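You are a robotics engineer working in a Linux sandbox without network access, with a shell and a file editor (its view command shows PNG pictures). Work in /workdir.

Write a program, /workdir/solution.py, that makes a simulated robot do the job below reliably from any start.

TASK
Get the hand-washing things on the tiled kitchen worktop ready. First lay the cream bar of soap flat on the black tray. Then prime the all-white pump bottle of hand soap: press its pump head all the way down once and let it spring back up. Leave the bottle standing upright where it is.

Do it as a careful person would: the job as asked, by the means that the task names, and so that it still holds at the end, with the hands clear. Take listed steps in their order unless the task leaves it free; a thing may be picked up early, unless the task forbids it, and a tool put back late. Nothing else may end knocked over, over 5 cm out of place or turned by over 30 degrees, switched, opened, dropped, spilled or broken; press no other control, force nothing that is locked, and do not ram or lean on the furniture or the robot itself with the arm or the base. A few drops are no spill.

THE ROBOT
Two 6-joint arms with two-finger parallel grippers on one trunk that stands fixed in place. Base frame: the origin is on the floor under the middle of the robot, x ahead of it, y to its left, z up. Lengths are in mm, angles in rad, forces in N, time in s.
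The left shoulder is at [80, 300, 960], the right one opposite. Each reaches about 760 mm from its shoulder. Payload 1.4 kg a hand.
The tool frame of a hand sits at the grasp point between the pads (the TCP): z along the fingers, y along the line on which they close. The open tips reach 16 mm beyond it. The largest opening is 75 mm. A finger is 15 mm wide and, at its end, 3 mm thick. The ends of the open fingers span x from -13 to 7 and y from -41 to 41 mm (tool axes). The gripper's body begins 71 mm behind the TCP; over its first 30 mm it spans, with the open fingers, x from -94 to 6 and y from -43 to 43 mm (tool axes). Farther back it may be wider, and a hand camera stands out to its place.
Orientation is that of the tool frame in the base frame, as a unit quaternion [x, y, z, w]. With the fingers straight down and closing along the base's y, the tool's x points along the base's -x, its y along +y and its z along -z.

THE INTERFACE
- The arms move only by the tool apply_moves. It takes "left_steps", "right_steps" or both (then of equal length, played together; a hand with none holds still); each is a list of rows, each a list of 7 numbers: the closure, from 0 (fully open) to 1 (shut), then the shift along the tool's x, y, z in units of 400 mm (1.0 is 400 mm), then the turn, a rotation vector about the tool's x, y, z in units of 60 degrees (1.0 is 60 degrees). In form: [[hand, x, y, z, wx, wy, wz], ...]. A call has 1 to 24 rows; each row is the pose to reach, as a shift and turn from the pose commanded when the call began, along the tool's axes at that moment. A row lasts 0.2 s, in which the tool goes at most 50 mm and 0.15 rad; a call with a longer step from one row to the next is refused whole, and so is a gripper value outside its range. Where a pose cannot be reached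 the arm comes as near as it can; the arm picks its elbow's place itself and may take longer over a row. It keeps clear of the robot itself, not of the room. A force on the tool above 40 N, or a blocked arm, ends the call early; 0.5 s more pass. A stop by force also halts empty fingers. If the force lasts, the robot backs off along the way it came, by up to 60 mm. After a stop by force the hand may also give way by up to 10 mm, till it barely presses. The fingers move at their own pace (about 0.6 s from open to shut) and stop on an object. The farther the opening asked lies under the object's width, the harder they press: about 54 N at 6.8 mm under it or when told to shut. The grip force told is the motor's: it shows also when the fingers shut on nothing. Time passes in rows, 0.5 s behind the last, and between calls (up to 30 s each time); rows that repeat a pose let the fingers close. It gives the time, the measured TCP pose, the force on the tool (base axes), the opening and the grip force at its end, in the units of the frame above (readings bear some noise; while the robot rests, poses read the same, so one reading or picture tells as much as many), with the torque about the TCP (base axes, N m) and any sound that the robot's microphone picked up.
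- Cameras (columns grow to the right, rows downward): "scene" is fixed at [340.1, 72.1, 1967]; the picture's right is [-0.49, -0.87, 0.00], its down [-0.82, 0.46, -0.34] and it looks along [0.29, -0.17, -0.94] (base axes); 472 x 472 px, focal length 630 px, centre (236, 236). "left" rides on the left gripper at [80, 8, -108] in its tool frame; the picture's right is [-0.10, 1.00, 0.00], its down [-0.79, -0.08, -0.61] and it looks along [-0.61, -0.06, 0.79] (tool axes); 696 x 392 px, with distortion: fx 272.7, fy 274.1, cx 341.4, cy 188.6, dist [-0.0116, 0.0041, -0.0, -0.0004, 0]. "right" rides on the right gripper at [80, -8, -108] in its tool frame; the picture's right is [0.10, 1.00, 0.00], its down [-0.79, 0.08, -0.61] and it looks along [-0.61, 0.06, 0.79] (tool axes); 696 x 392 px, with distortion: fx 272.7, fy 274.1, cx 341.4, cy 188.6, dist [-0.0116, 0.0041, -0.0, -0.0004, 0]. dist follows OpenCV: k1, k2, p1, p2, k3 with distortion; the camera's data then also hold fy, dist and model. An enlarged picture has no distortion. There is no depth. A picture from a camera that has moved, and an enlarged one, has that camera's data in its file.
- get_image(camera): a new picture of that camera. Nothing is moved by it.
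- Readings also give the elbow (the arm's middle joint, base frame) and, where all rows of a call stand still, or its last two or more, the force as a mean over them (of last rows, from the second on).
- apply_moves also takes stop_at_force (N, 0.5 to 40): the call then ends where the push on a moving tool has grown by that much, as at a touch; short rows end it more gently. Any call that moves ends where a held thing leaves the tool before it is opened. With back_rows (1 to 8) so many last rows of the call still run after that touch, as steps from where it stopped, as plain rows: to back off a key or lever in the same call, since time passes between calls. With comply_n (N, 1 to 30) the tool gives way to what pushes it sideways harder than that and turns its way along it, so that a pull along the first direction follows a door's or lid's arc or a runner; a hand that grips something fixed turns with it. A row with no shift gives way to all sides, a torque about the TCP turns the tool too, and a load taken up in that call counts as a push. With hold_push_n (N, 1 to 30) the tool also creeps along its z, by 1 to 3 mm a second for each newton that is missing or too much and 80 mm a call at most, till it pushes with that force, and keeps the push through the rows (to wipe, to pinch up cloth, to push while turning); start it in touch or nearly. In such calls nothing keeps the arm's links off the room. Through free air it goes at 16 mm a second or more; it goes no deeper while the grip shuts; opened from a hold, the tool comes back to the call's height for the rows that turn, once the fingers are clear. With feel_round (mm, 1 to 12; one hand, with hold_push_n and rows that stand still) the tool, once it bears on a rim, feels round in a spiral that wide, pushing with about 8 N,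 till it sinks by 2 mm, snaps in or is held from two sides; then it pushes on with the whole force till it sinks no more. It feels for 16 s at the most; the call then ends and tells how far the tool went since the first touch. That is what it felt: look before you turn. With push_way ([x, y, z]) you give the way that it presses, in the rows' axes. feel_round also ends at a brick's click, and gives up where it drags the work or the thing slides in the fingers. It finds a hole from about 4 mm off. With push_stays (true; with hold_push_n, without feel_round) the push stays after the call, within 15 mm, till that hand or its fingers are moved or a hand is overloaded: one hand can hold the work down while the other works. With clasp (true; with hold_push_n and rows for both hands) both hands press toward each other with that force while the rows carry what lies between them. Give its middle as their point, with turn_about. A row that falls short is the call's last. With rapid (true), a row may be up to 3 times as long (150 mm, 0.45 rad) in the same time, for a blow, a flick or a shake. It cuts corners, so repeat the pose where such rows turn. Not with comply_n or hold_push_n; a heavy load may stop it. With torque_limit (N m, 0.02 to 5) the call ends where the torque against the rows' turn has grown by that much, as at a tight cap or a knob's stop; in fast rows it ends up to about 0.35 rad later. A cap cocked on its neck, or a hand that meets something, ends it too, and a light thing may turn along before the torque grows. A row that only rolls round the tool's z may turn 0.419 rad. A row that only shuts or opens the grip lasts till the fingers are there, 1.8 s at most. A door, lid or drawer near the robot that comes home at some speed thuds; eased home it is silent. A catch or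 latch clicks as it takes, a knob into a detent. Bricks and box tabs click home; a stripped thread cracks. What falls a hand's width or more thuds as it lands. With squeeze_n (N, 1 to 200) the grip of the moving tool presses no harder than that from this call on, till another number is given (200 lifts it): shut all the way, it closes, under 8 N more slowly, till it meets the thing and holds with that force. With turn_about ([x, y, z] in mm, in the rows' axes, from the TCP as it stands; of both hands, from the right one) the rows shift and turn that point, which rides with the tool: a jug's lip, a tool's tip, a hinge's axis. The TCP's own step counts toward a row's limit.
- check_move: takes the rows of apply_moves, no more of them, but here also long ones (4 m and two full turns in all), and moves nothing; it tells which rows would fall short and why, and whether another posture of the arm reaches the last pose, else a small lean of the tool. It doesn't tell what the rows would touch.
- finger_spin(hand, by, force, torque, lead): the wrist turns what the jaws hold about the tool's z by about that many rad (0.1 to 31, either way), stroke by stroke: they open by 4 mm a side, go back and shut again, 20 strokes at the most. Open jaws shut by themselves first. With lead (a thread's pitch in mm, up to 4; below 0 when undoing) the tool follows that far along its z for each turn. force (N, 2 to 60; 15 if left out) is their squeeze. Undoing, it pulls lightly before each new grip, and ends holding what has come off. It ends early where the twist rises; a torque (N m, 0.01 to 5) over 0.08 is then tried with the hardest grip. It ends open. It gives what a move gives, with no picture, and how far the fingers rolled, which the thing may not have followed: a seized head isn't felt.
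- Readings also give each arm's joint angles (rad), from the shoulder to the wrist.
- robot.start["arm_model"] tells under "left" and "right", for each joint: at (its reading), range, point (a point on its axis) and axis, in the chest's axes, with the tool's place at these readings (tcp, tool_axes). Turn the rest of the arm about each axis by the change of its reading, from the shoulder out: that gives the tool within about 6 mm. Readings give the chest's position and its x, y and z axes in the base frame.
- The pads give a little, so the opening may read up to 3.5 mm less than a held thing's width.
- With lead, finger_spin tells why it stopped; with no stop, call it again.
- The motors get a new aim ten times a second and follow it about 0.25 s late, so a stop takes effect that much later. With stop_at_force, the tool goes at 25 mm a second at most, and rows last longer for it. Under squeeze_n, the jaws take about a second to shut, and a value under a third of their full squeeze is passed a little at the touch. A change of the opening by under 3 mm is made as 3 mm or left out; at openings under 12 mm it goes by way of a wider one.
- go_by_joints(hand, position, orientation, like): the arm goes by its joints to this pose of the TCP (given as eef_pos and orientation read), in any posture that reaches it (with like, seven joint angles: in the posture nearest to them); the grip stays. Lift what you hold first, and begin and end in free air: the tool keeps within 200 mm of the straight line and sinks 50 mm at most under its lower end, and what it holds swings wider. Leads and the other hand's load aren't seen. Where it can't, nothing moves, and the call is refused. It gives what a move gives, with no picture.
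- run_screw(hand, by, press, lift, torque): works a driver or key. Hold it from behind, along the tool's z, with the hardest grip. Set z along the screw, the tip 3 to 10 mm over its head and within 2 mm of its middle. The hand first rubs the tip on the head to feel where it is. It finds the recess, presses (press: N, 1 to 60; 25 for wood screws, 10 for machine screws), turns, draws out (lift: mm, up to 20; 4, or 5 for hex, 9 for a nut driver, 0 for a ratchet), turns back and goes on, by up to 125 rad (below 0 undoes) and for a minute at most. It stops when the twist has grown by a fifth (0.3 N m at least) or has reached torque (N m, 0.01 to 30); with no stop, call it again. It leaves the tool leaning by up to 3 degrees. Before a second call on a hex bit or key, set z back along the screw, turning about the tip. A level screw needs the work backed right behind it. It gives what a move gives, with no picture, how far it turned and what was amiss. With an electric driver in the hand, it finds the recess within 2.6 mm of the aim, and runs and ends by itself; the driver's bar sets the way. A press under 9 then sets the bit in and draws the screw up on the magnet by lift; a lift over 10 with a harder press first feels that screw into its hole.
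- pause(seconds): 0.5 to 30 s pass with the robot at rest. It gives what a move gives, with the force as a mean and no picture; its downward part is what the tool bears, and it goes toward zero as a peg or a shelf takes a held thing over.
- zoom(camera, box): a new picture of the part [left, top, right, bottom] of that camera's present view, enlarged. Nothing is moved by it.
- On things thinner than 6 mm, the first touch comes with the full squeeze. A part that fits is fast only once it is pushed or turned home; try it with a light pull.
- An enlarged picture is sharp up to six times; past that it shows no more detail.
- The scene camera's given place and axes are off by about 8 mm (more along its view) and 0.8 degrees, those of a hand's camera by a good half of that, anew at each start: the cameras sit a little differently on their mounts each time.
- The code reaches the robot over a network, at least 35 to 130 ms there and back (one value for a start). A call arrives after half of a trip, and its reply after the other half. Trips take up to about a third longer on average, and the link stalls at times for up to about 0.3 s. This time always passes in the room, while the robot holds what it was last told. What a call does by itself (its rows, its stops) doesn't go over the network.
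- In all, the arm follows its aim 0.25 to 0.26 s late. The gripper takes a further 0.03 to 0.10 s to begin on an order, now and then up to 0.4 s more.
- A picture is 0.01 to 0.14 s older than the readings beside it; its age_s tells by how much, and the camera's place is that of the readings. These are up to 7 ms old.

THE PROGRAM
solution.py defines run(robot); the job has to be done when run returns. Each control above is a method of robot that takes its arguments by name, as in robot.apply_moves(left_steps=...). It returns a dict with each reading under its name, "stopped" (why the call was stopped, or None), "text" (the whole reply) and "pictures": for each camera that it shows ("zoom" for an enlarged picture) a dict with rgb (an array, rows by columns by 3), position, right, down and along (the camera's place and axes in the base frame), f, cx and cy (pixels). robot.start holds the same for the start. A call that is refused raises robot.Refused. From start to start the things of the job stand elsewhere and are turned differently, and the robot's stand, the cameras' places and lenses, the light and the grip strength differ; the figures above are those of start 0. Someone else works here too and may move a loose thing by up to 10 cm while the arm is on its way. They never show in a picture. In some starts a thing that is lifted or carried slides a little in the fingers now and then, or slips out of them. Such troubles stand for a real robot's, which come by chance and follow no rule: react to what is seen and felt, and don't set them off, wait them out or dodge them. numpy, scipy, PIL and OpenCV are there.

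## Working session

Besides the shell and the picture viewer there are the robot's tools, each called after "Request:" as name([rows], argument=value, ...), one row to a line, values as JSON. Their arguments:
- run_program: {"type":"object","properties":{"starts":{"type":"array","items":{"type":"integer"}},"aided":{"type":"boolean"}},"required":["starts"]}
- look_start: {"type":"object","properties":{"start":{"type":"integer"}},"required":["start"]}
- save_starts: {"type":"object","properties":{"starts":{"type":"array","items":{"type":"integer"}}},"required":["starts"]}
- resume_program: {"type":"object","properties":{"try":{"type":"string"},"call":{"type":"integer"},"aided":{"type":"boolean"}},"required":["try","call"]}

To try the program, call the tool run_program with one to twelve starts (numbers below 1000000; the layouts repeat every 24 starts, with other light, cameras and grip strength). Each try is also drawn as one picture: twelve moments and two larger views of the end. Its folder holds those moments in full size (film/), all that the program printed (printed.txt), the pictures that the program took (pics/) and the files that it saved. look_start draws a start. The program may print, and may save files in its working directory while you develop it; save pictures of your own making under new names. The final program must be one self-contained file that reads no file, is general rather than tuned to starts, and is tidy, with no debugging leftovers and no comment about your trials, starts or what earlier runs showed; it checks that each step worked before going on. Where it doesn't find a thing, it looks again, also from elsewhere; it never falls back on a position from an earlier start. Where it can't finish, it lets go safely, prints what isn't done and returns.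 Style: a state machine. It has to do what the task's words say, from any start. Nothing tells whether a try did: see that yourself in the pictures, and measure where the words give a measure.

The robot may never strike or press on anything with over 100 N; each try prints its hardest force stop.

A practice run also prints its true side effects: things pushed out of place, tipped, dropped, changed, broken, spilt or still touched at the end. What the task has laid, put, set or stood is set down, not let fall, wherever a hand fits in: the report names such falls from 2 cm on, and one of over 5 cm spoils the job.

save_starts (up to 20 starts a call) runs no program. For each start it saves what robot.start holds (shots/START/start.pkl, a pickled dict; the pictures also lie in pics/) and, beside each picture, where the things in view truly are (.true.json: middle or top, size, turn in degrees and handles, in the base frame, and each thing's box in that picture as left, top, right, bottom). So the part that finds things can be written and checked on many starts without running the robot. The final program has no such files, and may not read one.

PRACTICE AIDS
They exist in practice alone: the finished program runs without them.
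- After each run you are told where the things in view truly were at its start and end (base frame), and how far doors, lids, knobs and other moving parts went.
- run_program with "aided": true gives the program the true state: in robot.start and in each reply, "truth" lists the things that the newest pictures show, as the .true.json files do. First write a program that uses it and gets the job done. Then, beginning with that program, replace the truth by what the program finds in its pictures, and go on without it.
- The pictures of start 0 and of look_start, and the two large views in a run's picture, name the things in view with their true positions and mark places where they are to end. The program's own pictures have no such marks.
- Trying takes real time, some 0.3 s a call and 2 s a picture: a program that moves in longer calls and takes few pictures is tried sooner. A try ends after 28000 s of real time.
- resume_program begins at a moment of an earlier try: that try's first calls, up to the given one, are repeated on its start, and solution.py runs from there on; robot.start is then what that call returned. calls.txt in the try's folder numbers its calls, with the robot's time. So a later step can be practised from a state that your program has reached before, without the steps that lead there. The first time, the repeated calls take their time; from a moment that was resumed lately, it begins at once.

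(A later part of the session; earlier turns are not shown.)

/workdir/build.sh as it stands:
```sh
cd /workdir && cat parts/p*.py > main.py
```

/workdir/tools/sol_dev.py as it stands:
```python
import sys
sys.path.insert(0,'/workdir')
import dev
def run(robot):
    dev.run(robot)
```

```bash
cd /workdir && cat parts/p6_job.py
```

```text
# ---------------------------------------------------------------- looking from above

class Overhead:
    """The fixed camera over the worktop."""

    def __init__(self, robot):
        self.robot = robot
        self.correction = np.zeros(3)
        self.given = View(robot.start['pictures']['scene'])

    def corrected(self, picture):
        view = View(picture)
        return view.moved(view.p + self.correction, view.R)

    def whole(self):
        return self.corrected(self.robot.get_image(camera='scene')['pictures']['scene'])

    def around(self, point, reach):
        """An enlarged view of all within this reach of the point."""
        half = reach * self.given.scale(point)
        middle = np.clip(self.given.project(point - self.correction), half, self.given.size - half)
        box = np.r_[middle - half, middle + half].tolist()
        return self.corrected(self.robot.zoom(camera='scene', box=box)['pictures']['zoom'])

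    def sweep(self, shift=0.0):
        """Enlarged views that together cover the worktop before the robot."""
        return [self.around(np.array([x + shift, y + shift, TOP]), 160) for x in (620, 820) for y in (-270, -30, 210)]

    def closer(self, view, point, reach, balls=NO_BALLS):
        """The best view of a point that this view shows: an enlarged one, if it is from this camera."""
        return self.around(point, reach).behind(balls) if np.allclose(view.R, self.given.R) else view

    def find_distance(self):
        """Correct the camera's place along its view by the size at which it sees the tray."""
        place = self.find_tray([self.whole()])
        _, height, _ = fit_tray(self.around(np.r_[place[:2], TOP], 200), place, rise=15)
        self.correction = self.given.R[:, 2] * (height - TOP) / -self.given.R[2, 2]

    def find_tray(self, views):
        for view in views:
            place, _, merit = max((fit_tray(view, guess) for _, guess in tray_places(view)), key=lambda fit: fit[2])
            if merit > 0.4:
                return place
        raise NotInSight('the tray is not in sight')

    def find_bottle(self, views, tray, balls):
        for view in views:
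            for _, guess in bottle_places(view, tray)[:3]:
                place, merit = fit_bottle(self.closer(view, np.r_[guess[:2], TOP + 90], 90, balls), guess)
                if merit > 0.5:
                    return place
        raise NotInSight('no upright bottle is in sight')

    def find_things(self, others=(), balls=NO_BALLS):
        """The tray's and the bottle's places, from above, where these balls hide a part, or in other views."""
        views = [self.whole().behind(balls), *others]
        tray = self.find_tray(views)
        return tray, self.find_bottle(views, tray, balls)

    def confirms(self, layout, balls):
        """Whether the tray and the bottle are still in their places, as far as they can be seen."""
        view = self.around(np.r_[layout.tray[:2], TOP + 40], 190).behind(balls)
        tray, _, merit = fit_tray(view, layout.tray)
        note('watch', tray - layout.tray, merit, share_in_sight(view, TRAY_SHAPE, layout.tray, TOP))
        if merit < 0.4 or shift(tray, layout.tray) > 4:
            return False
        share = share_in_sight(view, BOTTLE_SHAPE, layout.bottle, TRAY_FLOOR)
        bottle, merit = fit_bottle(view, layout.bottle)
        note('     ', bottle - layout.bottle, merit, share)
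        return share < 0.25 or merit > 0.4 and shift(bottle, layout.bottle, 0) < 4

    def find_soap(self, layout, views, guesses=()):
        """The soap's place and the height of what it lies on, or None."""
        def base(place):
            return TRAY_FLOOR if layout.off_tray(place) < 0 else TOP

        bottle = np.array([[*layout.bottle[:2], TRAY_FLOOR + z, 34] for z in range(20, 161, 20)])
        found = [(score, place, view) for view in views for score, place in soap_places(view)
                 if layout.off_bottle(place) > 20]
        found = sorted(found, key=lambda f: -f[0])[:5] + [(0, guess, views[0].behind(bottle)) for guess in guesses]
        fits = [(*fit_soap(view, place, base(place)), view) for _, place, view in found]
        for place, merit, view in sorted(fits, key=lambda fit: -fit[1])[:2]:
            if merit > -0.1:
                view = self.closer(view, np.r_[place[:2], TOP + 12], 80, bottle)
                place, merit = fit_soap(view, place, base(place), shift=3)
                share = share_in_sight(view, SOAP_SHAPE, place, base(place))
                note('found', place, merit, share)
                if merit > 0.05 + 0.3 * (1 - share) and share > 0.4 and layout.off_bottle(place) > 20:
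                    return place, base(place)
        return None


class Pump:
    """The middle of the pump head's top, as the pictures from a hand tell it ever better."""

    def __init__(self, bottle):
        self.head, self.doubt = np.r_[bottle[:2], HEAD], np.diag([5.0, 5.0, 12.0]) ** 2
        self.contact = None

    def direction(self, view):
        seen, merit = fit_pump(view, self.head)
        note('pump', seen - self.head, merit)
        if merit < 0.4:
            raise Trouble('the pump head is not where it was')
        return (seen - view.p) / np.linalg.norm(seen - view.p)

    def sight(self, view):
        ray = self.direction(view)
        across = np.eye(3) - np.outer(ray, ray)
        self.doubt = np.linalg.inv(np.linalg.inv(self.doubt + 2 * np.eye(3)) + across)
        self.head = self.head + self.doubt @ across @ (view.p - self.head)

    def under_fingers(self, arm):
        """Where the head lies under the fingers that rest on it, in the tool frame."""
        p, R = arm.calibration.frame(arm.q)
        ray = self.direction(arm.picture()) @ R
        self.contact = arm.camera_place + ray * (UNDERSIDE - arm.camera_place[0]) / min(ray[0], -0.1)
        self.head = p + R @ self.contact + UP
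        return self.contact


# ---------------------------------------------------------------- the job

MOST_STEPS = 120
MOST_TROUBLES = 12


def note(*a):
    pass


def shift(place, former, radius=100):
    """How far a thing has moved, counting its turn at this radius."""
    return np.linalg.norm(place[:2] - former[:2]) + radius * abs(half_turns(place[2] - former[2]))


class Job:
    """The state machine: each state is a method that gives the next state."""

    def __init__(self, robot):
        self.robot = robot
        self.arms = [Arm(robot, 'left'), Arm(robot, 'right')]
        self.overhead = Overhead(robot)
        self.tiles = self.layout = self.handiness = self.doubted = None
        self.arm = self.hold = self.pump = self.goal = self.trouble = None
        self.side_views = []
        self.soap_laid = self.pressed = self.primed = False

    def run(self):
        state, steps, troubles = self.prepare, 0, 0
        while state is not None:
            steps += 1
            if steps > MOST_STEPS or troubles > MOST_TROUBLES:
                state = self.give_up
            try:
                state = state()
            except (Trouble, self.robot.Refused) as trouble:
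                print(f'{state.__name__}: {trouble}')
                self.trouble, troubles = trouble, troubles + 1
                state = None if state == self.give_up else self.recover
        if not self.soap_laid:
            print('Not done: the soap is not known to lie flat on the tray.')
        if not self.primed:
            print('Not done: the pump is not known to be primed.')

    # States

    def prepare(self):
        """Take both hands out of the overhead camera's view, and size up the cameras."""
        rows = [[0, 0, 0, -rise / 400, 0, 0, 0] for rise in (20, 40, 60, 80)]
        self.robot.apply_moves(left_steps=rows, right_steps=rows)
        for arm in self.arms:
            arm.go_home()
            arm.find_fingers()
        self.overhead.find_distance()
        return self.survey

    def survey(self):
        """Find the tray, the bottle and the soap, and see what is left to do."""
        overhead, former, others, self.side_views = self.overhead, self.layout, self.side_views, []
        layout, found = Layout(*overhead.find_things(others)), None
        if former and shift(layout.tray, former.tray) < 4:
            found = overhead.find_soap(layout, [overhead.around(np.r_[former.soap[:2], TOP], 130)], [former.soap])
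        if found is None:
            views = overhead.sweep()
            self.tiles = Tiles(views)
            found = (overhead.find_soap(layout, views) or overhead.find_soap(layout, overhead.sweep(50))
                     or overhead.find_soap(layout, others))
        if found is None:
            self.soap_laid = False
            raise NotInSight('the soap is not in sight')
        layout.soap, layout.soap_base = found
        self.layout = layout
        self.soap_laid = layout.off_tray(soap_outline(layout.soap)).max() < -TRAY_WALL + 2
        if not all(arm.calibration.frames for arm in self.arms):
            return self.calibrate
        if not self.soap_laid:
            return self.choose
        return None if self.pressed else self.aim

    def search(self):
        """Look over the worktop with the hands' cameras, from before its edge."""
        self.tiles = Tiles(self.overhead.sweep())
        for arm in self.arms:
            self.arm = arm
            for pose in plan_lookouts(arm):
                arm.move(pose)
                view, located = arm.look(self.tiles)
                self.side_views += [view] * located
            self.retire()
        return self.survey

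    def calibrate(self):
        """Before the arms come near anything, find where their hands truly are."""
        for arm in self.arms:
            if arm.calibration.frames:
                continue
            self.arm, poses = arm, plan_survey(arm, self.layout, self.tiles)
            while len(poses) and len(arm.calibration.frames) < 2:
                self.travel(find_route(arm, self.layout, poses[0]))
                located = arm.look(self.tiles)[1]
                poses = poses[np.abs(poses[:, 3] - poses[0, 3]) > (22 if located else 8) * DEG]
            self.retire()
        if not any(arm.calibration.frames for arm in self.arms):
            raise Trouble("the hands' cameras do not know the tiles again")
        self.arms = [arm for arm in self.arms if arm.calibration.frames]
        return self.survey

    def choose(self):
        """Take the soap to the tray if an arm can; else hand it on, or first push it within reach."""
        layout = self.layout
        self.handiness = Handiness(self.arms, layout, self.tiles)
        grasps = [(cost, pose, arm, hold) for arm in self.arms for hold in HOLDS
                  for pose, cost in [plan_grasp(arm, layout, hold)] if pose is not None]
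        plans = [(cost + self.plan_delivery(arm, hold)[2], pose, arm, hold) for cost, pose, arm, hold in grasps]
        cost, *plan = min(plans, key=lambda plan: plan[0], default=[np.inf])
        if np.isfinite(cost):
            self.goal, self.arm, self.hold = plan
            return self.pick
        *goal, cost, arm = min(((*plan_push(arm, layout, self.handiness), arm) for arm in self.arms),
                               key=lambda plan: plan[2])
        if not np.isfinite(cost):
            raise Trouble('the soap is out of reach')
        self.goal, self.arm = goal, arm
        return self.push

    def push(self):
        """Slide the soap over the tiles with the shut fingers."""
        arm, (first, last) = self.arm, self.goal
        arm.grip(1)
        self.approach(raised(first, 30))
        self.sight_soap()
        arm.move(first, stride=10)
        arm.settle(first)
        arm.move(last, stride=6)
        back = last + (first - last) * min(1, 10 / np.linalg.norm(first - last))
        arm.move(back, raised(back, 35), stride=12)
        self.retire()
        return self.survey

    def pick(self):
        """Take the soap across its width."""
        arm = self.arm
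        arm.grip(0)
        self.approach(drawn_back(self.goal, 50))
        self.sight_soap()
        arm.move(drawn_back(self.goal, 12), self.goal, stride=10)
        arm.settle(self.goal)
        arm.grip(1)
        self.check_hold()
        return self.carry

    def carry(self):
        """Lift the soap just clear of the tray's rim, and bring it over the place for it."""
        arm = self.arm
        lifted = self.lift()
        self.watch()
        self.goal, place, cost = self.plan_delivery(arm, self.hold)
        if not np.isfinite(cost):
            raise Trouble('there is no place for the soap within reach')
        above = np.r_[self.goal[:2], lifted[2], self.goal[3:]]
        self.travel(carry_route(arm, self.layout, self.hold, above), stride=15)
        self.layout.soap = place
        arm.look(self.tiles)
        return self.put

    def put(self):
        """Lower the soap until it rests, and let go."""
        arm, near = self.arm, raised(self.goal, 16)
        self.check_hold()
        arm.move(near, stride=8)
        arm.settle(near)
        self.watch()
        self.check_hold()
        arm.move(raised(self.goal, -10), stride=5)
        note('put', arm.pose() - self.goal)
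        arm.let_go()
        arm.move(drawn_back(arm.pose(), 50), stride=10)
        self.retire()
        return self.survey

    def aim(self):
        """Bring the fingers over the pump head, guided by the hand's camera."""
        self.pump = Pump(self.layout.bottle)
        pose, _, arm = min(((*plan_press(arm, self.layout, self.pump.head), arm) for arm in self.arms),
                           key=lambda plan: plan[1])
        if pose is None:
            raise Trouble('the pump is out of reach')
        self.arm, self.goal = arm, pose - np.r_[self.pump.head, 0, 0, 0]
        arm.grip(1 - PRESS_OPENING / OPENING)
        self.approach(self.over_pump(110, 18))
        for back in 60, 0:
            self.pump.sight(arm.picture())
            arm.move(self.over_pump(back, 18), stride=12)
            arm.settle(self.over_pump(back, 18), 3)
        return self.touch

    def touch(self):
        """Rest the fingers lightly on the pump head, and see that they cover it."""
        arm = self.arm
        self.pump.sight(arm.picture())
        for _ in range(3):
            resting = arm.readings(self.over_pump(0, 0))
            arm.move(self.over_pump(0, 6), stride=5)
            arm.follow([resting + arm.kinematics.give(resting, -TOUCH_FORCE)], 8)
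            note('touch', arm.pose() - self.over_pump(0, 0), (arm.q[2] - Kinematics.STRAIGHT) / DEG)
            if arm.pose()[2] < self.over_pump(0, -14)[2]:
                raise Trouble('the fingers have missed the pump head')
            wanted = TIP - self.goal[:3] @ tool_frame(self.goal)[1]
            contact = self.pump.under_fingers(arm)
            note('contact', np.round(contact, 1).tolist(), np.round(wanted, 1).tolist())
            if abs(contact[1]) < 3 and wanted[2] - 14 < contact[2] < min(wanted[2] + 8, TIP[2]):
                return self.press
            arm.move(self.over_pump(0, 10), stride=8)
            arm.settle(self.over_pump(0, 10))
        raise Trouble('the fingers do not come to lie on the pump head')

    def press(self):
        """Press the pump home and let it rise again, in one smooth stroke that is never repeated."""
        arm, touch, contact = self.arm, self.arm.pose(), self.pump.contact
        forces = np.interp(range(1, 25), [0, 9, 13, 24], [0, 1, 1, 0])
        forces = TOUCH_FORCE + forces * (press_force(arm, arm.q, contact) - TOUCH_FORCE)
        sunk = arm.readings(raised(touch, -np.minimum(forces - TOUCH_FORCE, PUMP_STROKE - 1)))
        stopped = arm.send(sunk + arm.kinematics.give(sunk, -forces, contact))
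        self.pressed = True
        note('pressed', arm.pose() - touch, forces.max(), stopped)
        if stopped:
            arm.note(self.robot.pause(seconds=1))
        drift = self.pump.under_fingers(arm) - contact
        note('drift', np.round(drift, 1).tolist())
        if abs(arm.pose()[2] - touch[2]) > PUMP_STROKE / 2 or abs(drift[1]) > PUMP_RADIUS:
            raise Trouble('the pump head has not brought the fingers back up')
        self.primed = True
        arm.rise(raised(touch, 20))
        arm.move(self.over_pump(110, 20), stride=15)
        self.retire()
        return self.survey

    def recover(self):
        """Step back and go on carrying if the soap is still held; else take the hand away and look anew."""
        arm = self.arm
        if arm is not None and arm.holds_soap():
            lifted = self.lift()
            back = np.clip(lifted[0] - FRONT - 30, 0, 60)
            arm.move(withdrawn(arm, lifted, arm.kinematics.distance(lifted) - back, 0), stride=12)
            return self.carry
        self.clear_away()
        return self.search if isinstance(self.trouble, NotInSight) and arm is None else self.survey

    def give_up(self):
        """Set down what is held, and take the hand away."""
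        arm = self.arm
        if arm is not None and arm.holds_soap():
            pose = arm.pose()
            arm.move(raised(pose, TOP + self.hold.height - 5 - pose[2]), stride=5)
        self.clear_away()

    # Steps that several states share

    def plan_delivery(self, arm, hold):
        """Where this arm puts the soap: on the tray, or else on the tiles for the other arm."""
        if arm in self.handiness.placers:
            pose, place, cost = plan_put_on_tray(arm, self.layout, hold)
            if pose is not None:
                return pose, place, cost
        pose, place, cost = plan_put_on_tiles(arm, self.layout, hold, self.handiness)
        return pose, place, cost + 100

    def watch(self):
        """Look past the arm whether someone has moved the tray or the bottle."""
        layout, balls = self.layout, self.arm.balls()
        if self.overhead.confirms(layout, balls):
            return
        tray, bottle = self.overhead.find_things(balls=balls)
        if max(shift(tray, layout.tray), shift(bottle, layout.bottle, 0)) > 4:
            layout.tray, layout.bottle = tray, bottle
            raise Trouble('the tray or the bottle has been moved')

    def travel(self, route, stride=30):
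        """Go along the route, and watch before each stretch that leads toward the bottle."""
        arm = self.arm
        poses = line([arm.pose(), *route], 16)
        way = np.cumsum(np.linalg.norm(np.diff([arm.pose(), *poses], axis=0)[:, :3], axis=1))
        gaps = self.layout.clearance(arm, poses, hand_balls(arm.opening), ['top', 'floor', 'rim', 'soap'])
        risky = (gaps < 100) & (np.diff(gaps, prepend=gaps[0]) < 0)
        first, watched = 0, -np.inf
        for k in np.flatnonzero(risky):
            if way[k] > watched + 80:
                if k > first:
                    arm.move(*poses[first:k], stride=stride)
                self.watch()
                first, watched = k, way[k]
        arm.move(*poses[first:], stride=stride)

    def approach(self, pose):
        self.travel(find_route(self.arm, self.layout, pose))
        self.arm.settle(pose, 3)
        self.watch()

    def lift(self):
        """Raise the held soap just above the tray's rim; gives that pose."""
        arm = self.arm
        lifted = raised(arm.pose(), TRAY_RIM + self.hold.height + 15 - arm.pose()[2])
        arm.move(lifted, stride=10)
        arm.settle(lifted, 3)
        self.check_hold()
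        return lifted

    def retire(self):
        arm = self.arm
        arm.move(*([arm.home] if arm.pose()[0] < FRONT - 50 else find_route(arm, self.layout, arm.home)))
        arm.go_home()
        self.arm = None

    def clear_away(self):
        """Free the hand from whatever it grips or lies on, and retire it."""
        arm = self.arm
        if arm is not None:
            arm.note(self.robot.pause(seconds=1))
            arm.let_go()
            arm.rise(raised(arm.pose(), 25))
            self.retire()

    def sight_soap(self):
        """Fix the hand's place by the tiles, and look past the arm whether the soap is still there."""
        layout = self.layout
        near = self.arm.look(self.tiles)[0]
        view = self.overhead.around(np.r_[layout.soap[:2], TOP + 12], 80).behind(self.arm.balls())
        share = share_in_sight(view, SOAP_SHAPE, layout.soap, layout.soap_base)
        place, merit = fit_soap(view, layout.soap, layout.soap_base, shift=3)
        note('soap', place - layout.soap, merit, share)

    def over_pump(self, back, height):
        """The pose for pressing, drawn back along the fingers and raised."""
        return raised(drawn_back(self.goal + np.r_[self.pump.head, 0, 0, 0], back), height)

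    def check_hold(self):
        if not self.arm.holds_soap():
            raise Trouble(f'the {self.arm.hand} hand does not hold the soap')


def run(robot):
    Job(robot).run()
```

```bash
cd /workdir && cat dev.py && cat tools/pushtest.py tools/ed.py tools/lg.py && tail -25 runs/012_start0/printed.txt
```

```text
"""Development wrapper: runs main.py, logs every call and state to files."""
import sys,pickle,time,traceback
import numpy as np
import main
np.set_printoptions(precision=1,suppress=True,linewidth=220)
LOG=[]; P6=np.array([1,1,1,1/main.DEG,1/main.DEG,1/main.DEG]); D=np.array([1,1,1/main.DEG])
def say(*a):
    with open('trace.txt','a') as f: print(*a,file=f)
class Spy:
    def __init__(s,r): s._r=r; s.start=r.start; s.Refused=r.Refused; s.n=0; s.truth={t['name']:t for t in r.start.get('truth') or []}; s.last=r.start
    def __getattr__(s,k):
        f=getattr(s._r,k)
        def g(**kw):
            r=f(**kw); s.n+=1; s.last=r
            for t in r.get('truth') or []: s.truth[t['name']]=t
            LOG.append(('call',k,kw,r))
            if r.get('stopped'): say('   STOP',s.n,r['stopped'][:110])
            snd=[f'{x}:{r[x]}' for x in r if 'sound' in x or 'hear' in x or 'short' in x]
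            if snd: say('   ',s.n,snd)
            return r
        return g
def wrap(cls,name,after):
    f=getattr(cls,name)
    def g(s,*a,**k):
        r=f(s,*a,**k); after(s,r,*a,**k); return r
    g.__name__=name; setattr(cls,name,g)
def tr(spy,n):
    t=spy.truth.get(n); return None if t is None else np.r_[t['centre'],t.get('yaw',0),t.get('tilt',0)]
def install(spy):
    A=main.Arm; J=main.Job
    f0=A.send
    def send(s,aims,**o):
        q0,a0=s.q.copy(),s.aim.copy(); r=f0(s,aims,**o); LOG.append(('send',s.hand,q0,a0,aims,s.q.copy(),r)); return r
    A.send=send
    f1=A.look
    def look(s,tiles):
        p0=s.pose(); t=time.time(); v,ok=f1(s,tiles); LOG.append(('look',s.hand,s.q.copy(),ok,v.p,v.R,spy.n,s.pose()))
        say('   look',spy.n,s.hand,ok,'pose',s.pose()*P6,'moved',(s.pose()-p0)*P6,'%.1fs'%(time.time()-t)); return v,ok
    A.look=look
    f2=A.picture
    def picture(s):
        v=f2(s); LOG.append(('pic',s.hand,s.q.copy(),v.p,v.R,spy.n,s.pose())); return v
    A.picture=picture
    f3=A.settle
    def settle(s,pose,*a,**k):
        e0=(s.pose()-pose)[:3]; n=spy.n; r=f3(s,pose,*a,**k); say('   settle',spy.n,e0,'->',(s.pose()-pose)*P6,spy.n-n); return r
    A.settle=settle
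    wrap(A,'grip',lambda s,r,c,**k: say('   grip',spy.n,s.hand,round(c,2),s.opening))
    for name in STATES:
        def mk(name):
            f=getattr(J,name)
            def g(s):
                t=time.time(); say('>',name,spy.n,s.arm.hand if s.arm else '',(s.hold if name=='pick' else ''),*([np.reshape(s.goal,(-1,6))*P6] if name in('pick','push','put') else [s.goal*P6] if name=='press' else []))
                if s.layout: LOG.append(('state',name,spy.n,main.copy.deepcopy(s.layout),s.goal))
                try: r=f(s)
                except (main.Trouble,spy.Refused) as e: say('  TROUBLE',e); raise
                if name=='survey':
                    L=s.layout; say('   soap',L.soap*D,'tray',L.tray*D,'bottle',L.bottle*D,'| true',tr(spy,'bar of soap'),tr(spy,'lacquer tray'),tr(spy,'hand soap bottle'),'%.0fs'%(time.time()-t))
                return r
            g.__name__=name; setattr(J,name,g)
        if hasattr(J,name): mk(name)
STATES=['prepare','survey','choose','push','drag','pick','carry','put','press','touch','aim','calibrate','recover','search','give_up']
def run(robot,fn=None):
    spy=Spy(robot); install(spy); LOG.append(('start',robot.start))
    main.say=say
    def note(*a):
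        say('   ',spy.n,*[(x*P6 if len(x)==6 else x*D if a[0]!='pump' else x) if isinstance(x,np.ndarray) else round(float(x),2) if isinstance(x,(float,np.floating)) else x for x in a])
    main.note=note
    try: (fn or main.run)(spy)
    except Exception: say(traceback.format_exc()); print(traceback.format_exc()[-400:])
    finally: pickle.dump(LOG,open('log.pkl','wb'))
from plantest import *
from multiprocessing import Pool
def episode(a):
    s,seed=a; rng=np.random.default_rng(seed+100*s)
    arms,tiles,L=setup(s); H=Handiness(arms,L,tiles); t=time.time()
    if seed>=10:
        while True:
            p=L.soap+np.r_[rng.uniform(40,100)*level(rng.uniform(0,7))[:2],0]
            if H.room(p)>3 and min(a.kinematics.distance(p) for a in arms)<765: L.soap=p; break
    mu=rng.uniform(0.2,0.9); out=f'{s}/{seed} mu{mu:.1f} '
    def st(): return '('+' '.join('%.0f/%.0f'%(a.kinematics.distance(L.soap),half_turns(L.soap[2]-a.kinematics.bearing(L.soap))/DEG) for a in arms)+')'
    out+=st()
    for it in range(9):
        G=[(c,a.hand[0]) for a in arms for h in HOLDS for p,c in [plan_grasp(a,L,h)] if p is not None]
        if G: out+=' grasp %.1f %s'%min(G); break
        f,l,c,a=min([(*plan_push(a,L,H),a) for a in arms],key=lambda x:x[2])
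        if f is None: out+='| no push'; break
        n=np.linalg.norm((l-f)[:2]); w=(l-f)[None,:2]/n; ce,ra=footprint(f[None])
        L.soap=slide(L.soap,ce+rng.normal(0,2.5,2),ra,w,mu,int(round(n/PUSH_STEP)))[0,-1]
        out+=f' {a.hand[0]}{f[4]/DEG:.0f}:{n:.0f}'+st()
    return out+' %.0fs'%(time.time()-t)
if __name__=='__main__':
    for o in Pool(2).imap(episode,eval(sys.argv[1])): print(o,flush=True)
def sub(path, old, new):
    path='/workdir/parts/'+{1:'p1_base',2:'p2_vision',3:'p3_tiles',4:'p4_arm',5:'p5_plan',6:'p6_job'}[path]+'.py' if isinstance(path,int) else path
    s=open(path).read()
    assert s.count(old)==1, (path, s.count(old), old)
    open(path,'w').write(s.replace(old,new))
def cut(path, first, nxt, new):
    """replace from the text `first` up to (not including) `nxt`"""
    path='/workdir/parts/'+{1:'p1_base',2:'p2_vision',3:'p3_tiles',4:'p4_arm',5:'p5_plan',6:'p6_job'}[path]+'.py' if isinstance(path,int) else path
    s=open(path).read()
    assert s.count(first)==1, (path, s.count(first), first)
    a=s.index(first); b=len(s) if nxt is None else s.index(nxt,a+1)
    open(path,'w').write(s[:a]+new+s[b:])
import sys,pickle,glob; sys.path[:0]=['/workdir','/workdir/tools']
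from main import *; from mont import *
np.set_printoptions(precision=1,suppress=True,linewidth=220)
P6=np.array([1,1,1,1/DEG,1/DEG,1/DEG])
def log(run): return pickle.load(open(f'/workdir/runs/{run}/log.pkl','rb'))
def calls(L): return [None]+[e for e in L if e[0]=='call']
def tru(r,n):
    for t in r.get('truth') or []:
        if t['name']==n: return np.r_[t['centre'],t.get('yaw',0),t.get('tilt',0)]
def rgb(C,n): return list(C[n][3]['pictures'].values())[0]['rgb']
```

```bash
cd /workdir && cp tools/sol_dev.py solution.py && sh build.sh && python3 -c "import main" && tail -12 runs/012_start0/trace.txt
```

```text
move None 46.6 [627.1, 88.6, 931.9] tilt 47.5 F [3.9, -1.5, 1.9] [3.59, -1.39, 1.61] op 0.0 []
B None 51.9 [599.7, 99.1, 928.1] tilt 47.9 F [-0.4, 0.1, -1.1]  op 0.0 []
8 {'name': 'bar of soap', 'centre': [628.0, 85.0, 892.0], 'size': [75.0, 48.0, 24.0], 'yaw': -55.0, 'tilt': 0, 'foot_top_z': [880.0, 904.0]}
move None 53.1 [596.8, 101.0, 976.9] tilt 46.7 F [-5.3, 2.4, -3.9]  op 0.0 []
go None 54.2 [452.6, 249.9, 1002.2] tilt 30.5 F [2.3, -0.8, 1.1]  op 0.0 []
go None 55.3 [610.0, 97.4, 974.7] tilt 47.2 F [-9.4, 3.1, -2.1]  op 0.0 []
move None 56.5 [610.7, 93.6, 954.3] tilt 47.3 F [-0.1, 0.7, 2.2] [0.19, -0.75, 1.72] op 0.0 []
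move None 58.7 [610.9, 94.6, 927.3] tilt 47.1 F [-5.2, 1.7, 0.5] [-5.21, 1.88, 0.4] op 0.0 []
B None 63.9 [583.1, 104.5, 927.2] tilt 48.4 F [-3.5, 1.1, -0.8]  op 0.0 []
14 {'name': 'bar of soap', 'centre': [628.0, 85.0, 892.0], 'size': [75.0, 48.0, 24.0], 'yaw': -55.0, 'tilt': 0, 'foot_top_z': [880.0, 904.0]}
move None 65.0 [578.3, 106.6, 968.0] tilt 45.2 F [-5.0, 2.1, -3.3]  op 0.0 []
go None 66.0 [451.6, 249.4, 1001.2] tilt 30.4 F [4.6, -1.6, 2.3]  op 0.0 []
```

Request:
run_program(starts=[0,1,2,3], aided=true)

```text
start 0: the program ran to its end; ended at 193 s after 141 calls; force stops 0; side effects: none; picture: runs/036_start0/film.png
truly, at the start (base frame, mm): bar of soap middle [654.0, 75.0, 892.0], turned -56.0 degrees; tea tray top [729.0, -204.0, 885.0], turned 86.0 degrees; hand soap pump middle [732.0, -162.0, 1050.0], slid to -0.0 (shut 0.0, open 13.0); left burner knob middle [507.0, -430.0, 780.0], turned to -0.0 degrees (shut 0.0, open 150.0); rear burner knob middle [507.0, -430.0, 700.0], turned to 0.0 degrees (shut 0.0, open 150.0); lacquer tray middle [729.0, -204.0, 889.0], turned 86.0 degrees; hand soap bottle middle [732.0, -154.0, 957.0], turned -3.0 degrees; chopstick drawer middle [702.0, -61.0, 767.0], slid to 0.0 (shut 0.0, open 400.0); right sink cupboard door middle [523.0, 448.0, 505.0], turned to 0.0 degrees (shut 0.0, open 100.0); fish grill drawer middle [602.0, -655.0, 704.0], slid to 0.0 (shut 0.0, open 320.0)
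truly, at the end (base frame, mm): bar of soap middle [695.0, -286.0, 897.0], turned -1.0 degrees; tea tray top [729.0, -204.0, 885.0], turned 86.0 degrees; hand soap pump middle [730.0, -162.0, 1050.0], slid to -0.0 (shut 0.0, open 13.0); left burner knob middle [507.0, -430.0, 780.0], turned to -0.0 degrees (shut 0.0, open 150.0); rear burner knob middle [507.0, -430.0, 700.0], turned to 0.0 degrees (shut 0.0, open 150.0); lacquer tray middle [729.0, -204.0, 889.0], turned 86.0 degrees; hand soap bottle middle [731.0, -154.0, 957.0], turned -3.0 degrees
truly, parts that move: hand soap pump slides from 0 (shut) to 13 (open) mm: -0 at the start, -0 to 1.3 on the way, -0 at the end; left burner knob turns from 0 (shut) to 150 (open) degrees: -0 at the start, -0 to -0 on the way, -0 at the end; rear burner knob turns from 0 (shut) to 150 (open) degrees: 0 at the start, 0 to 0 on the way, 0 at the end; chopstick drawer slides from 0 (shut) to 400 (open) mm: 0 at the start, 0 to 0 on the way, 0 at the end; right sink cupboard door turns from 0 (shut) to 100 (open) degrees: 0 at the start, 0 to 0 on the way, 0 at the end; fish grill drawer slides from 0 (shut) to 320 (open) mm: 0 at the start, 0 to 0 on the way, 0 at the end

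start 1: the program ran to its end; ended at 629 s after 454 calls; force stops 0; side effects: hand soap tipped; hand soap was pushed out of place; picture: runs/036_start1/film.png
truly, at the start (base frame, mm): bar of soap middle [548.0, 132.0, 893.0], turned -11.0 degrees; tea tray top [726.0, -115.0, 885.0], turned -106.0 degrees; hand soap pump middle [715.0, -155.0, 1050.0], slid to -0.0 (shut 0.0, open 13.0); left burner knob middle [507.0, -430.0, 780.0], turned to -0.0 degrees (shut 0.0, open 150.0); rear burner knob middle [507.0, -430.0, 700.0], turned to -0.0 degrees (shut 0.0, open 150.0); hand soap bottle middle [712.0, -163.0, 957.0], turned 164.0 degrees; lacquer tray middle [726.0, -115.0, 889.0], turned -106.0 degrees; chopstick drawer middle [702.0, -61.0, 767.0], slid to 0.0 (shut 0.0, open 400.0); right sink cupboard door middle [523.0, 448.0, 505.0], turned to 0.0 degrees (shut 0.0, open 100.0); fish grill drawer middle [602.0, -655.0, 704.0], slid to 0.0 (shut 0.0, open 320.0)
truly, at the end (base frame, mm): bar of soap middle [711.0, -42.0, 897.0], turned 22.0 degrees; tea tray top [726.0, -115.0, 885.0], turned -106.0 degrees; hand soap pump middle [567.0, -251.0, 939.0], slid to -0.0 (shut 0.0, open 13.0); left burner knob middle [507.0, -430.0, 780.0], turned to -0.0 degrees (shut 0.0, open 150.0); hand soap bottle middle [646.0, -204.0, 919.0], turned 121.0 degrees; rear burner knob middle [507.0, -430.0, 700.0], turned to -0.0 degrees (shut 0.0, open 150.0); lacquer tray middle [726.0, -115.0, 889.0], turned -106.0 degrees
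truly, parts that move: hand soap pump slides from 0 (shut) to 13 (open) mm: -0 at the start, -0 to 2.4 on the way, -0 at the end; left burner knob turns from 0 (shut) to 150 (open) degrees: -0 at the start, -0 to -0 on the way, -0 at the end; rear burner knob turns from 0 (shut) to 150 (open) degrees: -0 at the start, -0 to -0 on the way, -0 at the end; chopstick drawer slides from 0 (shut) to 400 (open) mm: 0 at the start, 0 to 0 on the way, 0 at the end; right sink cupboard door turns from 0 (shut) to 100 (open) degrees: 0 at the start, 0 to 0 on the way, 0 at the end; fish grill drawer slides from 0 (shut) to 320 (open) mm: 0 at the start, 0 to 0 on the way, 0 at the end
survey: no upright bottle is in sight
survey: no upright bottle is in sight
survey: no upright bottle is in sight
survey: no upright bottle is in sight
survey: no upright bottle is in sight
survey: no upright bottle is in sight
survey: no upright bottle is in sight
survey: no upright bottle is in sight
survey: no upright bottle is in sight
survey: no upright bottle is in sight
survey: no upright bottle is in sight
survey: no upright bottle is in sight
survey: no upright bottle is in sight

start 2: the program ran to its end; ended at 786 s after 586 calls; force stops 0; side effects: none; picture: runs/036_start2/film.png
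truly, at the start (base frame, mm): bar of soap middle [627.0, 86.0, 892.0], turned -134.0 degrees; tea tray top [636.0, -260.0, 886.0], turned -77.0 degrees; hand soap pump middle [646.0, -301.0, 1051.0], slid to -0.0 (shut 0.0, open 13.0); left burner knob middle [507.0, -430.0, 780.0], turned to -0.0 degrees (shut 0.0, open 150.0); lacquer tray middle [636.0, -260.0, 890.0], turned -77.0 degrees; rear burner knob middle [507.0, -430.0, 700.0], turned to 0.0 degrees (shut 0.0, open 150.0); hand soap bottle middle [647.0, -309.0, 957.0], turned -167.0 degrees; chopstick drawer middle [702.0, -61.0, 767.0], slid to 0.0 (shut 0.0, open 400.0); right sink cupboard door middle [523.0, 448.0, 505.0], turned to 0.0 degrees (shut 0.0, open 100.0); fish grill drawer middle [602.0, -655.0, 704.0], slid to 0.0 (shut 0.0, open 320.0)
truly, at the end (base frame, mm): bar of soap middle [653.0, -156.0, 897.0], turned -167.0 degrees; tea tray top [636.0, -260.0, 886.0], turned -77.0 degrees; hand soap pump middle [646.0, -300.0, 1051.0], slid to -0.0 (shut 0.0, open 13.0); left burner knob middle [507.0, -430.0, 780.0], turned to -0.0 degrees (shut 0.0, open 150.0); hand soap bottle middle [647.0, -308.0, 957.0], turned -168.0 degrees; lacquer tray middle [636.0, -260.0, 890.0], turned -77.0 degrees; rear burner knob middle [507.0, -430.0, 700.0], turned to 0.0 degrees (shut 0.0, open 150.0)
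truly, parts that move: hand soap pump slides from 0 (shut) to 13 (open) mm: -0 at the start, -0 to 1.3 on the way, -0 at the end; left burner knob turns from 0 (shut) to 150 (open) degrees: -0 at the start, -0 to -0 on the way, -0 at the end; rear burner knob turns from 0 (shut) to 150 (open) degrees: 0 at the start, 0 to 0 on the way, 0 at the end; chopstick drawer slides from 0 (shut) to 400 (open) mm: 0 at the start, 0 to 0 on the way, 0 at the end; right sink cupboard door turns from 0 (shut) to 100 (open) degrees: 0 at the start, 0 to 0 on the way, 0 at the end; fish grill drawer slides from 0 (shut) to 320 (open) mm: 0 at the start, 0 to 0 on the way, 0 at the end
touch: the pump head is not where it was
touch: the fingers do not come to lie on the pump head
touch: the pump head is not where it was
touch: the fingers do not come to lie on the pump head
touch: the fingers do not come to lie on the pump head
touch: the fingers do not come to lie on the pump head
touch: the pump head is not where it was
touch: the fingers do not come to lie on the pump head
touch: the fingers do not come to lie on the pump head
touch: the fingers do not come to lie on the pump head
touch: the fingers do not come to lie on the pump head
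touch: the fingers do not come to lie on the pump head
touch: the fingers do not come to lie on the pump head
Not done: the pump is not known to be primed.

start 3: the program ran to its end; ended at 643 s after 471 calls; force stops 0; side effects: hand soap tipped; hand soap was pushed out of place; picture: runs/036_start3/film.png
truly, at the start (base frame, mm): bar of soap middle [633.0, 73.0, 892.0], turned 159.0 degrees; tea tray top [655.0, -214.0, 885.0], turned -99.0 degrees; hand soap pump middle [648.0, -255.0, 1050.0], slid to -0.0 (shut 0.0, open 13.0); left burner knob middle [507.0, -430.0, 780.0], turned to 0.0 degrees (shut 0.0, open 150.0); rear burner knob middle [507.0, -430.0, 700.0], turned to -0.0 degrees (shut 0.0, open 150.0); hand soap bottle middle [647.0, -263.0, 957.0], turned 171.0 degrees; lacquer tray middle [655.0, -214.0, 889.0], turned -99.0 degrees; chopstick drawer middle [702.0, -61.0, 767.0], slid to 0.0 (shut 0.0, open 400.0); right sink cupboard door middle [523.0, 448.0, 505.0], turned to 0.0 degrees (shut 0.0, open 100.0); fish grill drawer middle [602.0, -655.0, 704.0], slid to 0.0 (shut 0.0, open 320.0)
truly, at the end (base frame, mm): bar of soap middle [643.0, -116.0, 897.0], turned 177.0 degrees; tea tray top [655.0, -214.0, 885.0], turned -99.0 degrees; hand soap pump middle [535.0, -393.0, 938.0], slid to -0.0 (shut 0.0, open 13.0); hand soap bottle middle [582.0, -314.0, 919.0], turned 150.0 degrees; left burner knob middle [507.0, -430.0, 780.0], turned to 0.0 degrees (shut 0.0, open 150.0); rear burner knob middle [507.0, -430.0, 700.0], turned to -0.0 degrees (shut 0.0, open 150.0); lacquer tray middle [655.0, -214.0, 889.0], turned -99.0 degrees
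truly, parts that move: hand soap pump slides from 0 (shut) to 13 (open) mm: -0 at the start, -0 to 1.4 on the way, -0 at the end; left burner knob turns from 0 (shut) to 150 (open) degrees: 0 at the start, 0 to 0 on the way, 0 at the end; rear burner knob turns from 0 (shut) to 150 (open) degrees: -0 at the start, -0 to -0 on the way, -0 at the end; chopstick drawer slides from 0 (shut) to 400 (open) mm: 0 at the start, 0 to 0 on the way, 0 at the end; right sink cupboard door turns from 0 (shut) to 100 (open) degrees: 0 at the start, 0 to 0 on the way, 0 at the end; fish grill drawer slides from 0 (shut) to 320 (open) mm: 0 at the start, 0 to 0 on the way, 0 at the end
carry: the right arm stopped in row 22 (right hand): the held thing left the tool; the commanded pose is now the measured one
survey: no upright bottle is in sight
survey: no upright bottle is in sight
survey: no upright bottle is in sight
survey: no upright bottle is in sight
survey: no upright bottle is in sight
survey: no upright bottle is in sight
survey: no upright bottle is in sight
survey: no upright bottle is in sight
survey: no upright bottle is in sight
survey: no upright bottle is in sight
survey: no upright bottle is in sight
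survey: no upright bottle is in sight
```

```bash
cd /workdir && for s in 0 1 3; do echo == $s; awk '/> aim/{f=1} f' runs/036_start$s/trace.txt | head -26 | cut -c1-210; done
```

```text
== 0
> aim 111  
   grip 112 right 0.89 7.9
    114 watch [ 1.1 -0.1 -0.2] 0.71 0.92
    114       [ 0.2 -0.1  0.5] 0.87 0.64
   settle 116 [-0.5 -1.5 -8.3] -> [0.7 2.  0.3 0.2 0.2 0. ] 1
    117 watch [ 1.1 -0.1 -0.1] 0.7 0.81
    117       [ 0.1 -0.1  0.3] 0.87 0.64
    118 pump [-0.4  3.4 -2.8] 0.76
   settle 120 [-1.  -1.  -7.3] -> [ 1.   0.5 -1.8 -0.1 -0.3  0.1] 1
    121 pump [1.3 1.8 1.4] 0.74
   settle 125 [ 0.2  1.6 -5.4] -> [ 0.9 -1.  -1.7 -0.2  0.2 -0.2] 3
> touch 125 right 
    126 pump [7.8 1.5 3.7] 0.66
    128 touch [-0.2 -0.2 -2.   0.  -0.4  0.3] 29.73
    129 pump [7.  4.1 4.3] 0.69
    129 contact [7.0, -1.1, -11.0] [7.4, -0.0, -12.0]
> press 129 right  [23.2 15.4  5.4 33.7 92.   0. ]
   STOP 130 stopped in row 12 (right hand): the arm was blocked (hand on something outside); the commanded pose is now the
    130 pressed [-1.5  1.5  3.5  0.4  4.  -2.2] 21.38 stopped in row 12 (right hand): the arm was blocked (hand on something outside); the commanded pose is now the measured one
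    132 pump [4.8 5.2 5.3] 0.7
    132 drift [0.0, 1.6, -2.9]
> survey 137  
    141 found [ 692.6 -267.    -0. ] 0.86 1.0
   soap [ 692.6 -267.    -0. ] tray [ 723.6 -185.4   87.1] bottle [ 727.8 -137.    84.2] | true [ 695. -286.  897.   -1.    0.] [ 729. -204.  889.   86.    0.] [ 731. -154.  957.   -3.    0.] 7s
== 1
> aim 99  
   grip 100 right 0.89 7.2
    102 watch [ 0.2 -0.8  0. ] 0.7 1.0
    102       [-0.1 -0.  88.9] 0.85 0.66
    104 watch [ 0.3 -0.8  0.1] 0.7 1.0
    104       [ 0.  -0.1 89.7] 0.84 0.66
   settle 106 [-0.1  0.2 -3.8] -> [ 1.   0.  -0.8 -0.1  0.   0. ] 1
    107 watch [ 0.3 -0.8  0. ] 0.69 1.0
    107       [-0.  -0.1 88.9] 0.86 0.66
    108 pump [2.  1.4 0.5] 0.7
   settle 110 [-1.5 -0.9 -4.8] -> [ 0.3  0.6 -1.7  0.1 -0.1  0.6] 1
    111 pump [-2.1  0.2 -1.3] 0.63
   settle 112 [-0.6 -0.3 -2.2] -> [-0.6 -0.3 -2.2  0.2 -0.1  0.3] 0
> touch 112 right 
    113 pump [-1.1 -1.3  0.8] 0.54
    115 touch [ 0.3  0.9 -5.2  0.  -0.3  0.2] 39.64
    116 pump [1.4 3.4 0.6] 0.64
    116 contact [7.0, 0.3, -18.7] [7.4, 0.0, -14.0]
> press 116 right  [17.9 24.2  3.4 53.5 88.   0. ]
   STOP 117 stopped in row 11 (right hand): the arm was blocked (hand on something outside); the commanded pose is now the
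    117 pressed [ 3.1 -0.4 16.5 -0.   4.3 -6.3] 27.0 stopped in row 11 (right hand): the arm was blocked (hand on something outside); the commanded pose is now the measured one
    119 pump [3.6 7.7 4.8] 0.58
    119 drift [0.0, 3.5, -3.7]
> survey 126  
  TROUBLE no upright bottle is in sight
> recover 130  
== 3
> aim 142  
   grip 143 right 0.89 8.7
    145 watch [ 0.3 -0.1 -0. ] 0.72 1.0
    145       [-0.   0.  -0.2] 0.74 0.6
    147 watch [ 0.3 -0.1 -0.1] 0.72 0.99
    147       [-0.1  0.  -0.4] 0.74 0.6
   settle 151 [ 1.4 -0.7 -5.9] -> [ 0.4  0.2  2.9  0.2  0.3 -0.5] 3
    152 watch [ 0.3 -0.1 -0.1] 0.72 0.99
    152       [ 0.   0.  -0.2] 0.74 0.6
    153 pump [-1.   1.5 -1.6] 0.7
   settle 155 [ 0.6 -0.7 -6.4] -> [ 1.1 -0.5 -2.7  0.1 -0.3  0.5] 1
    156 pump [-0.3  1.1 -0.9] 0.68
   settle 161 [-0.5 -0.5 -4.9] -> [ 0.6  0.3 -1.9  0.1 -0.1 -0.1] 4
> touch 161 right 
    162 pump [3.9 3.1 4.8] 0.71
    164 touch [-2.6  0.3 -1.   0.1 -0.6  0.7] 68.11
    165 pump [4.6 3.1 3.8] 0.65
    165 contact [7.0, -3.3, -12.4] [7.4, -0.0, -14.0]
   settle 170 [ 0.4 -0.2 -7.2] -> [ 0.8 -0.5  0.1 -0.1 -0.   0. ] 4
    172 touch [-2.2 -0.3 -1.3  0.1 -0.5  0.7] 67.66
    173 pump [4.8 4.7 4.4] 0.63
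    173 contact [7.0, -1.8, -12.2] [7.4, -0.0, -14.0]
> press 173 right  [21.9 20.7  3.4 43.3 88.   0. ]
   STOP 174 stopped in row 12 (right hand): the arm was blocked (hand on something outside); the commanded pose is now the
    174 pressed [ 0.6 -0.  -1.3  0.1  2.  -3. ] 27.0 stopped in row 12 (right hand): the arm was blocked (hand on something outside); the commanded pose is now the measured one
    176 pump [4.6 5.2 2.1] 0.7
```

```bash
cd /workdir && awk '/> aim/{f=1} f' runs/036_start2/trace.txt | head -50 | cut -c1-200
```

```text
> aim 92  
   grip 93 right 0.89 9.0
    95 watch [-0.1  0.3 -0.2] 0.63 1.0
    95       [ 0.1 -0.2 -0.4] 0.64 0.6
    97 watch [-0.2  0.3 -0.1] 0.59 0.91
    97       [-0.  -0.  89.6] 0.64 0.6
   settle 99 [ 0.7  0.7 -6. ] -> [ 0.8 -0.3  0.  -0.1  0.2  0.3] 1
    100 watch [-0.2  0.3 -0.1] 0.61 0.83
    100       [-0.   0.2 90.2] 0.65 0.6
    101 pump [19.5  8.2 -4.1] 0.51
   settle 103 [-0.5 -0.3 -5.3] -> [ 1.1  0.6 -2.   0.2 -0.5 -0.4] 1
    104 pump [-10.7  -9.7   0.7] 0.61
   settle 106 [-0.4  0.2 -4.4] -> [ 0.9  0.1 -2.2  0.  -0.2 -0.1] 1
> touch 106 right 
    107 pump [-2.2 18.6 12.4] 0.48
    109 touch [-0.1 -0.6  6.1  0.1  0.4  0.6] 72.13
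    110 pump [10.  11.  -1.3] 0.46
    110 contact [7.0, 18.0, -2.5] [7.4, -0.0, -14.0]
   settle 112 [-0.8 -0.3 -5.3] -> [ 0.1  0.2 -0.9 -0.  -0.2 -0.4] 1
    114 touch [-0.6 -0.  -2.4 -0.  -0.3 -0.7] 63.36
    115 pump [ -0.2 -12.8  -8.9] 0.38
  TROUBLE the pump head is not where it was
> recover 115 right 
> survey 119  
    123 found [ 648.8 -170.1   12.6] 0.72 1.0
   soap [ 648.8 -170.1   12.6] tray [ 631.5 -273.6  103. ] bottle [ 643.2 -321.2   14.4] | true [ 653. -157.  897. -167.    0.] [ 636. -260.  890.  -77.    0.] [ 647. -309.  957. -167.    0.] 6s
> aim 123  
   grip 124 right 0.89 9.0
    126 watch [-0.   0.3 -0.2] 0.63 1.0
    126       [ 0.  -0.1 -0. ] 0.64 0.6
    128 watch [-0.1  0.3 -0.2] 0.59 0.91
    128       [ 0.  -0.1 -0. ] 0.64 0.6
   settle 130 [ 0.2  0.5 -6.6] -> [ 1.2 -0.1 -0.6 -0.2  0.3 -0.1] 1
    131 watch [-0.1  0.2 -0.2] 0.61 0.83
    131       [ 0.  -0.1 -0. ] 0.65 0.6
    132 pump [29.3  0.4 -3.6] 0.56
   settle 134 [-0.4  0.1 -6.6] -> [ 0.7  0.5 -2.3 -0.2 -0.2 -0.4] 1
    135 pump [ -8.8 -10.9   3. ] 0.61
   settle 137 [-1.   0.4 -8.8] -> [ 1.1  0.6 -0.5 -0.1 -0.  -0.2] 1
> touch 137 right 
    138 pump [-1.  18.5 13.5] 0.52
    140 touch [0.1 0.6 7.5 0.1 0.5 0.8] 72.13
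    141 pump [10.2 12.4 -0.3] 0.45
    141 contact [7.0, 18.3, -2.2] [7.4, 0.0, -14.0]
   settle 143 [-0.3 -0.6 -5.2] -> [ 0.5 -0.4 -0.9 -0.1 -0.2 -0.2] 1
    145 touch [-0.9  0.6 -1.1  0.2 -0.5 -0.9] 62.96
    146 pump [10.8  7.5 -3.5] 0.48
    146 contact [7.0, 14.0, -5.9] [7.4, 0.0, -14.0]
   settle 148 [-0.5  0.5 -5.7] -> [ 1.3  0.4  0.3 -0.2 -0.  -0.1] 1
    150 touch [-2.   0.1 -9.   0.1 -1.2 -2. ] 57.11
```

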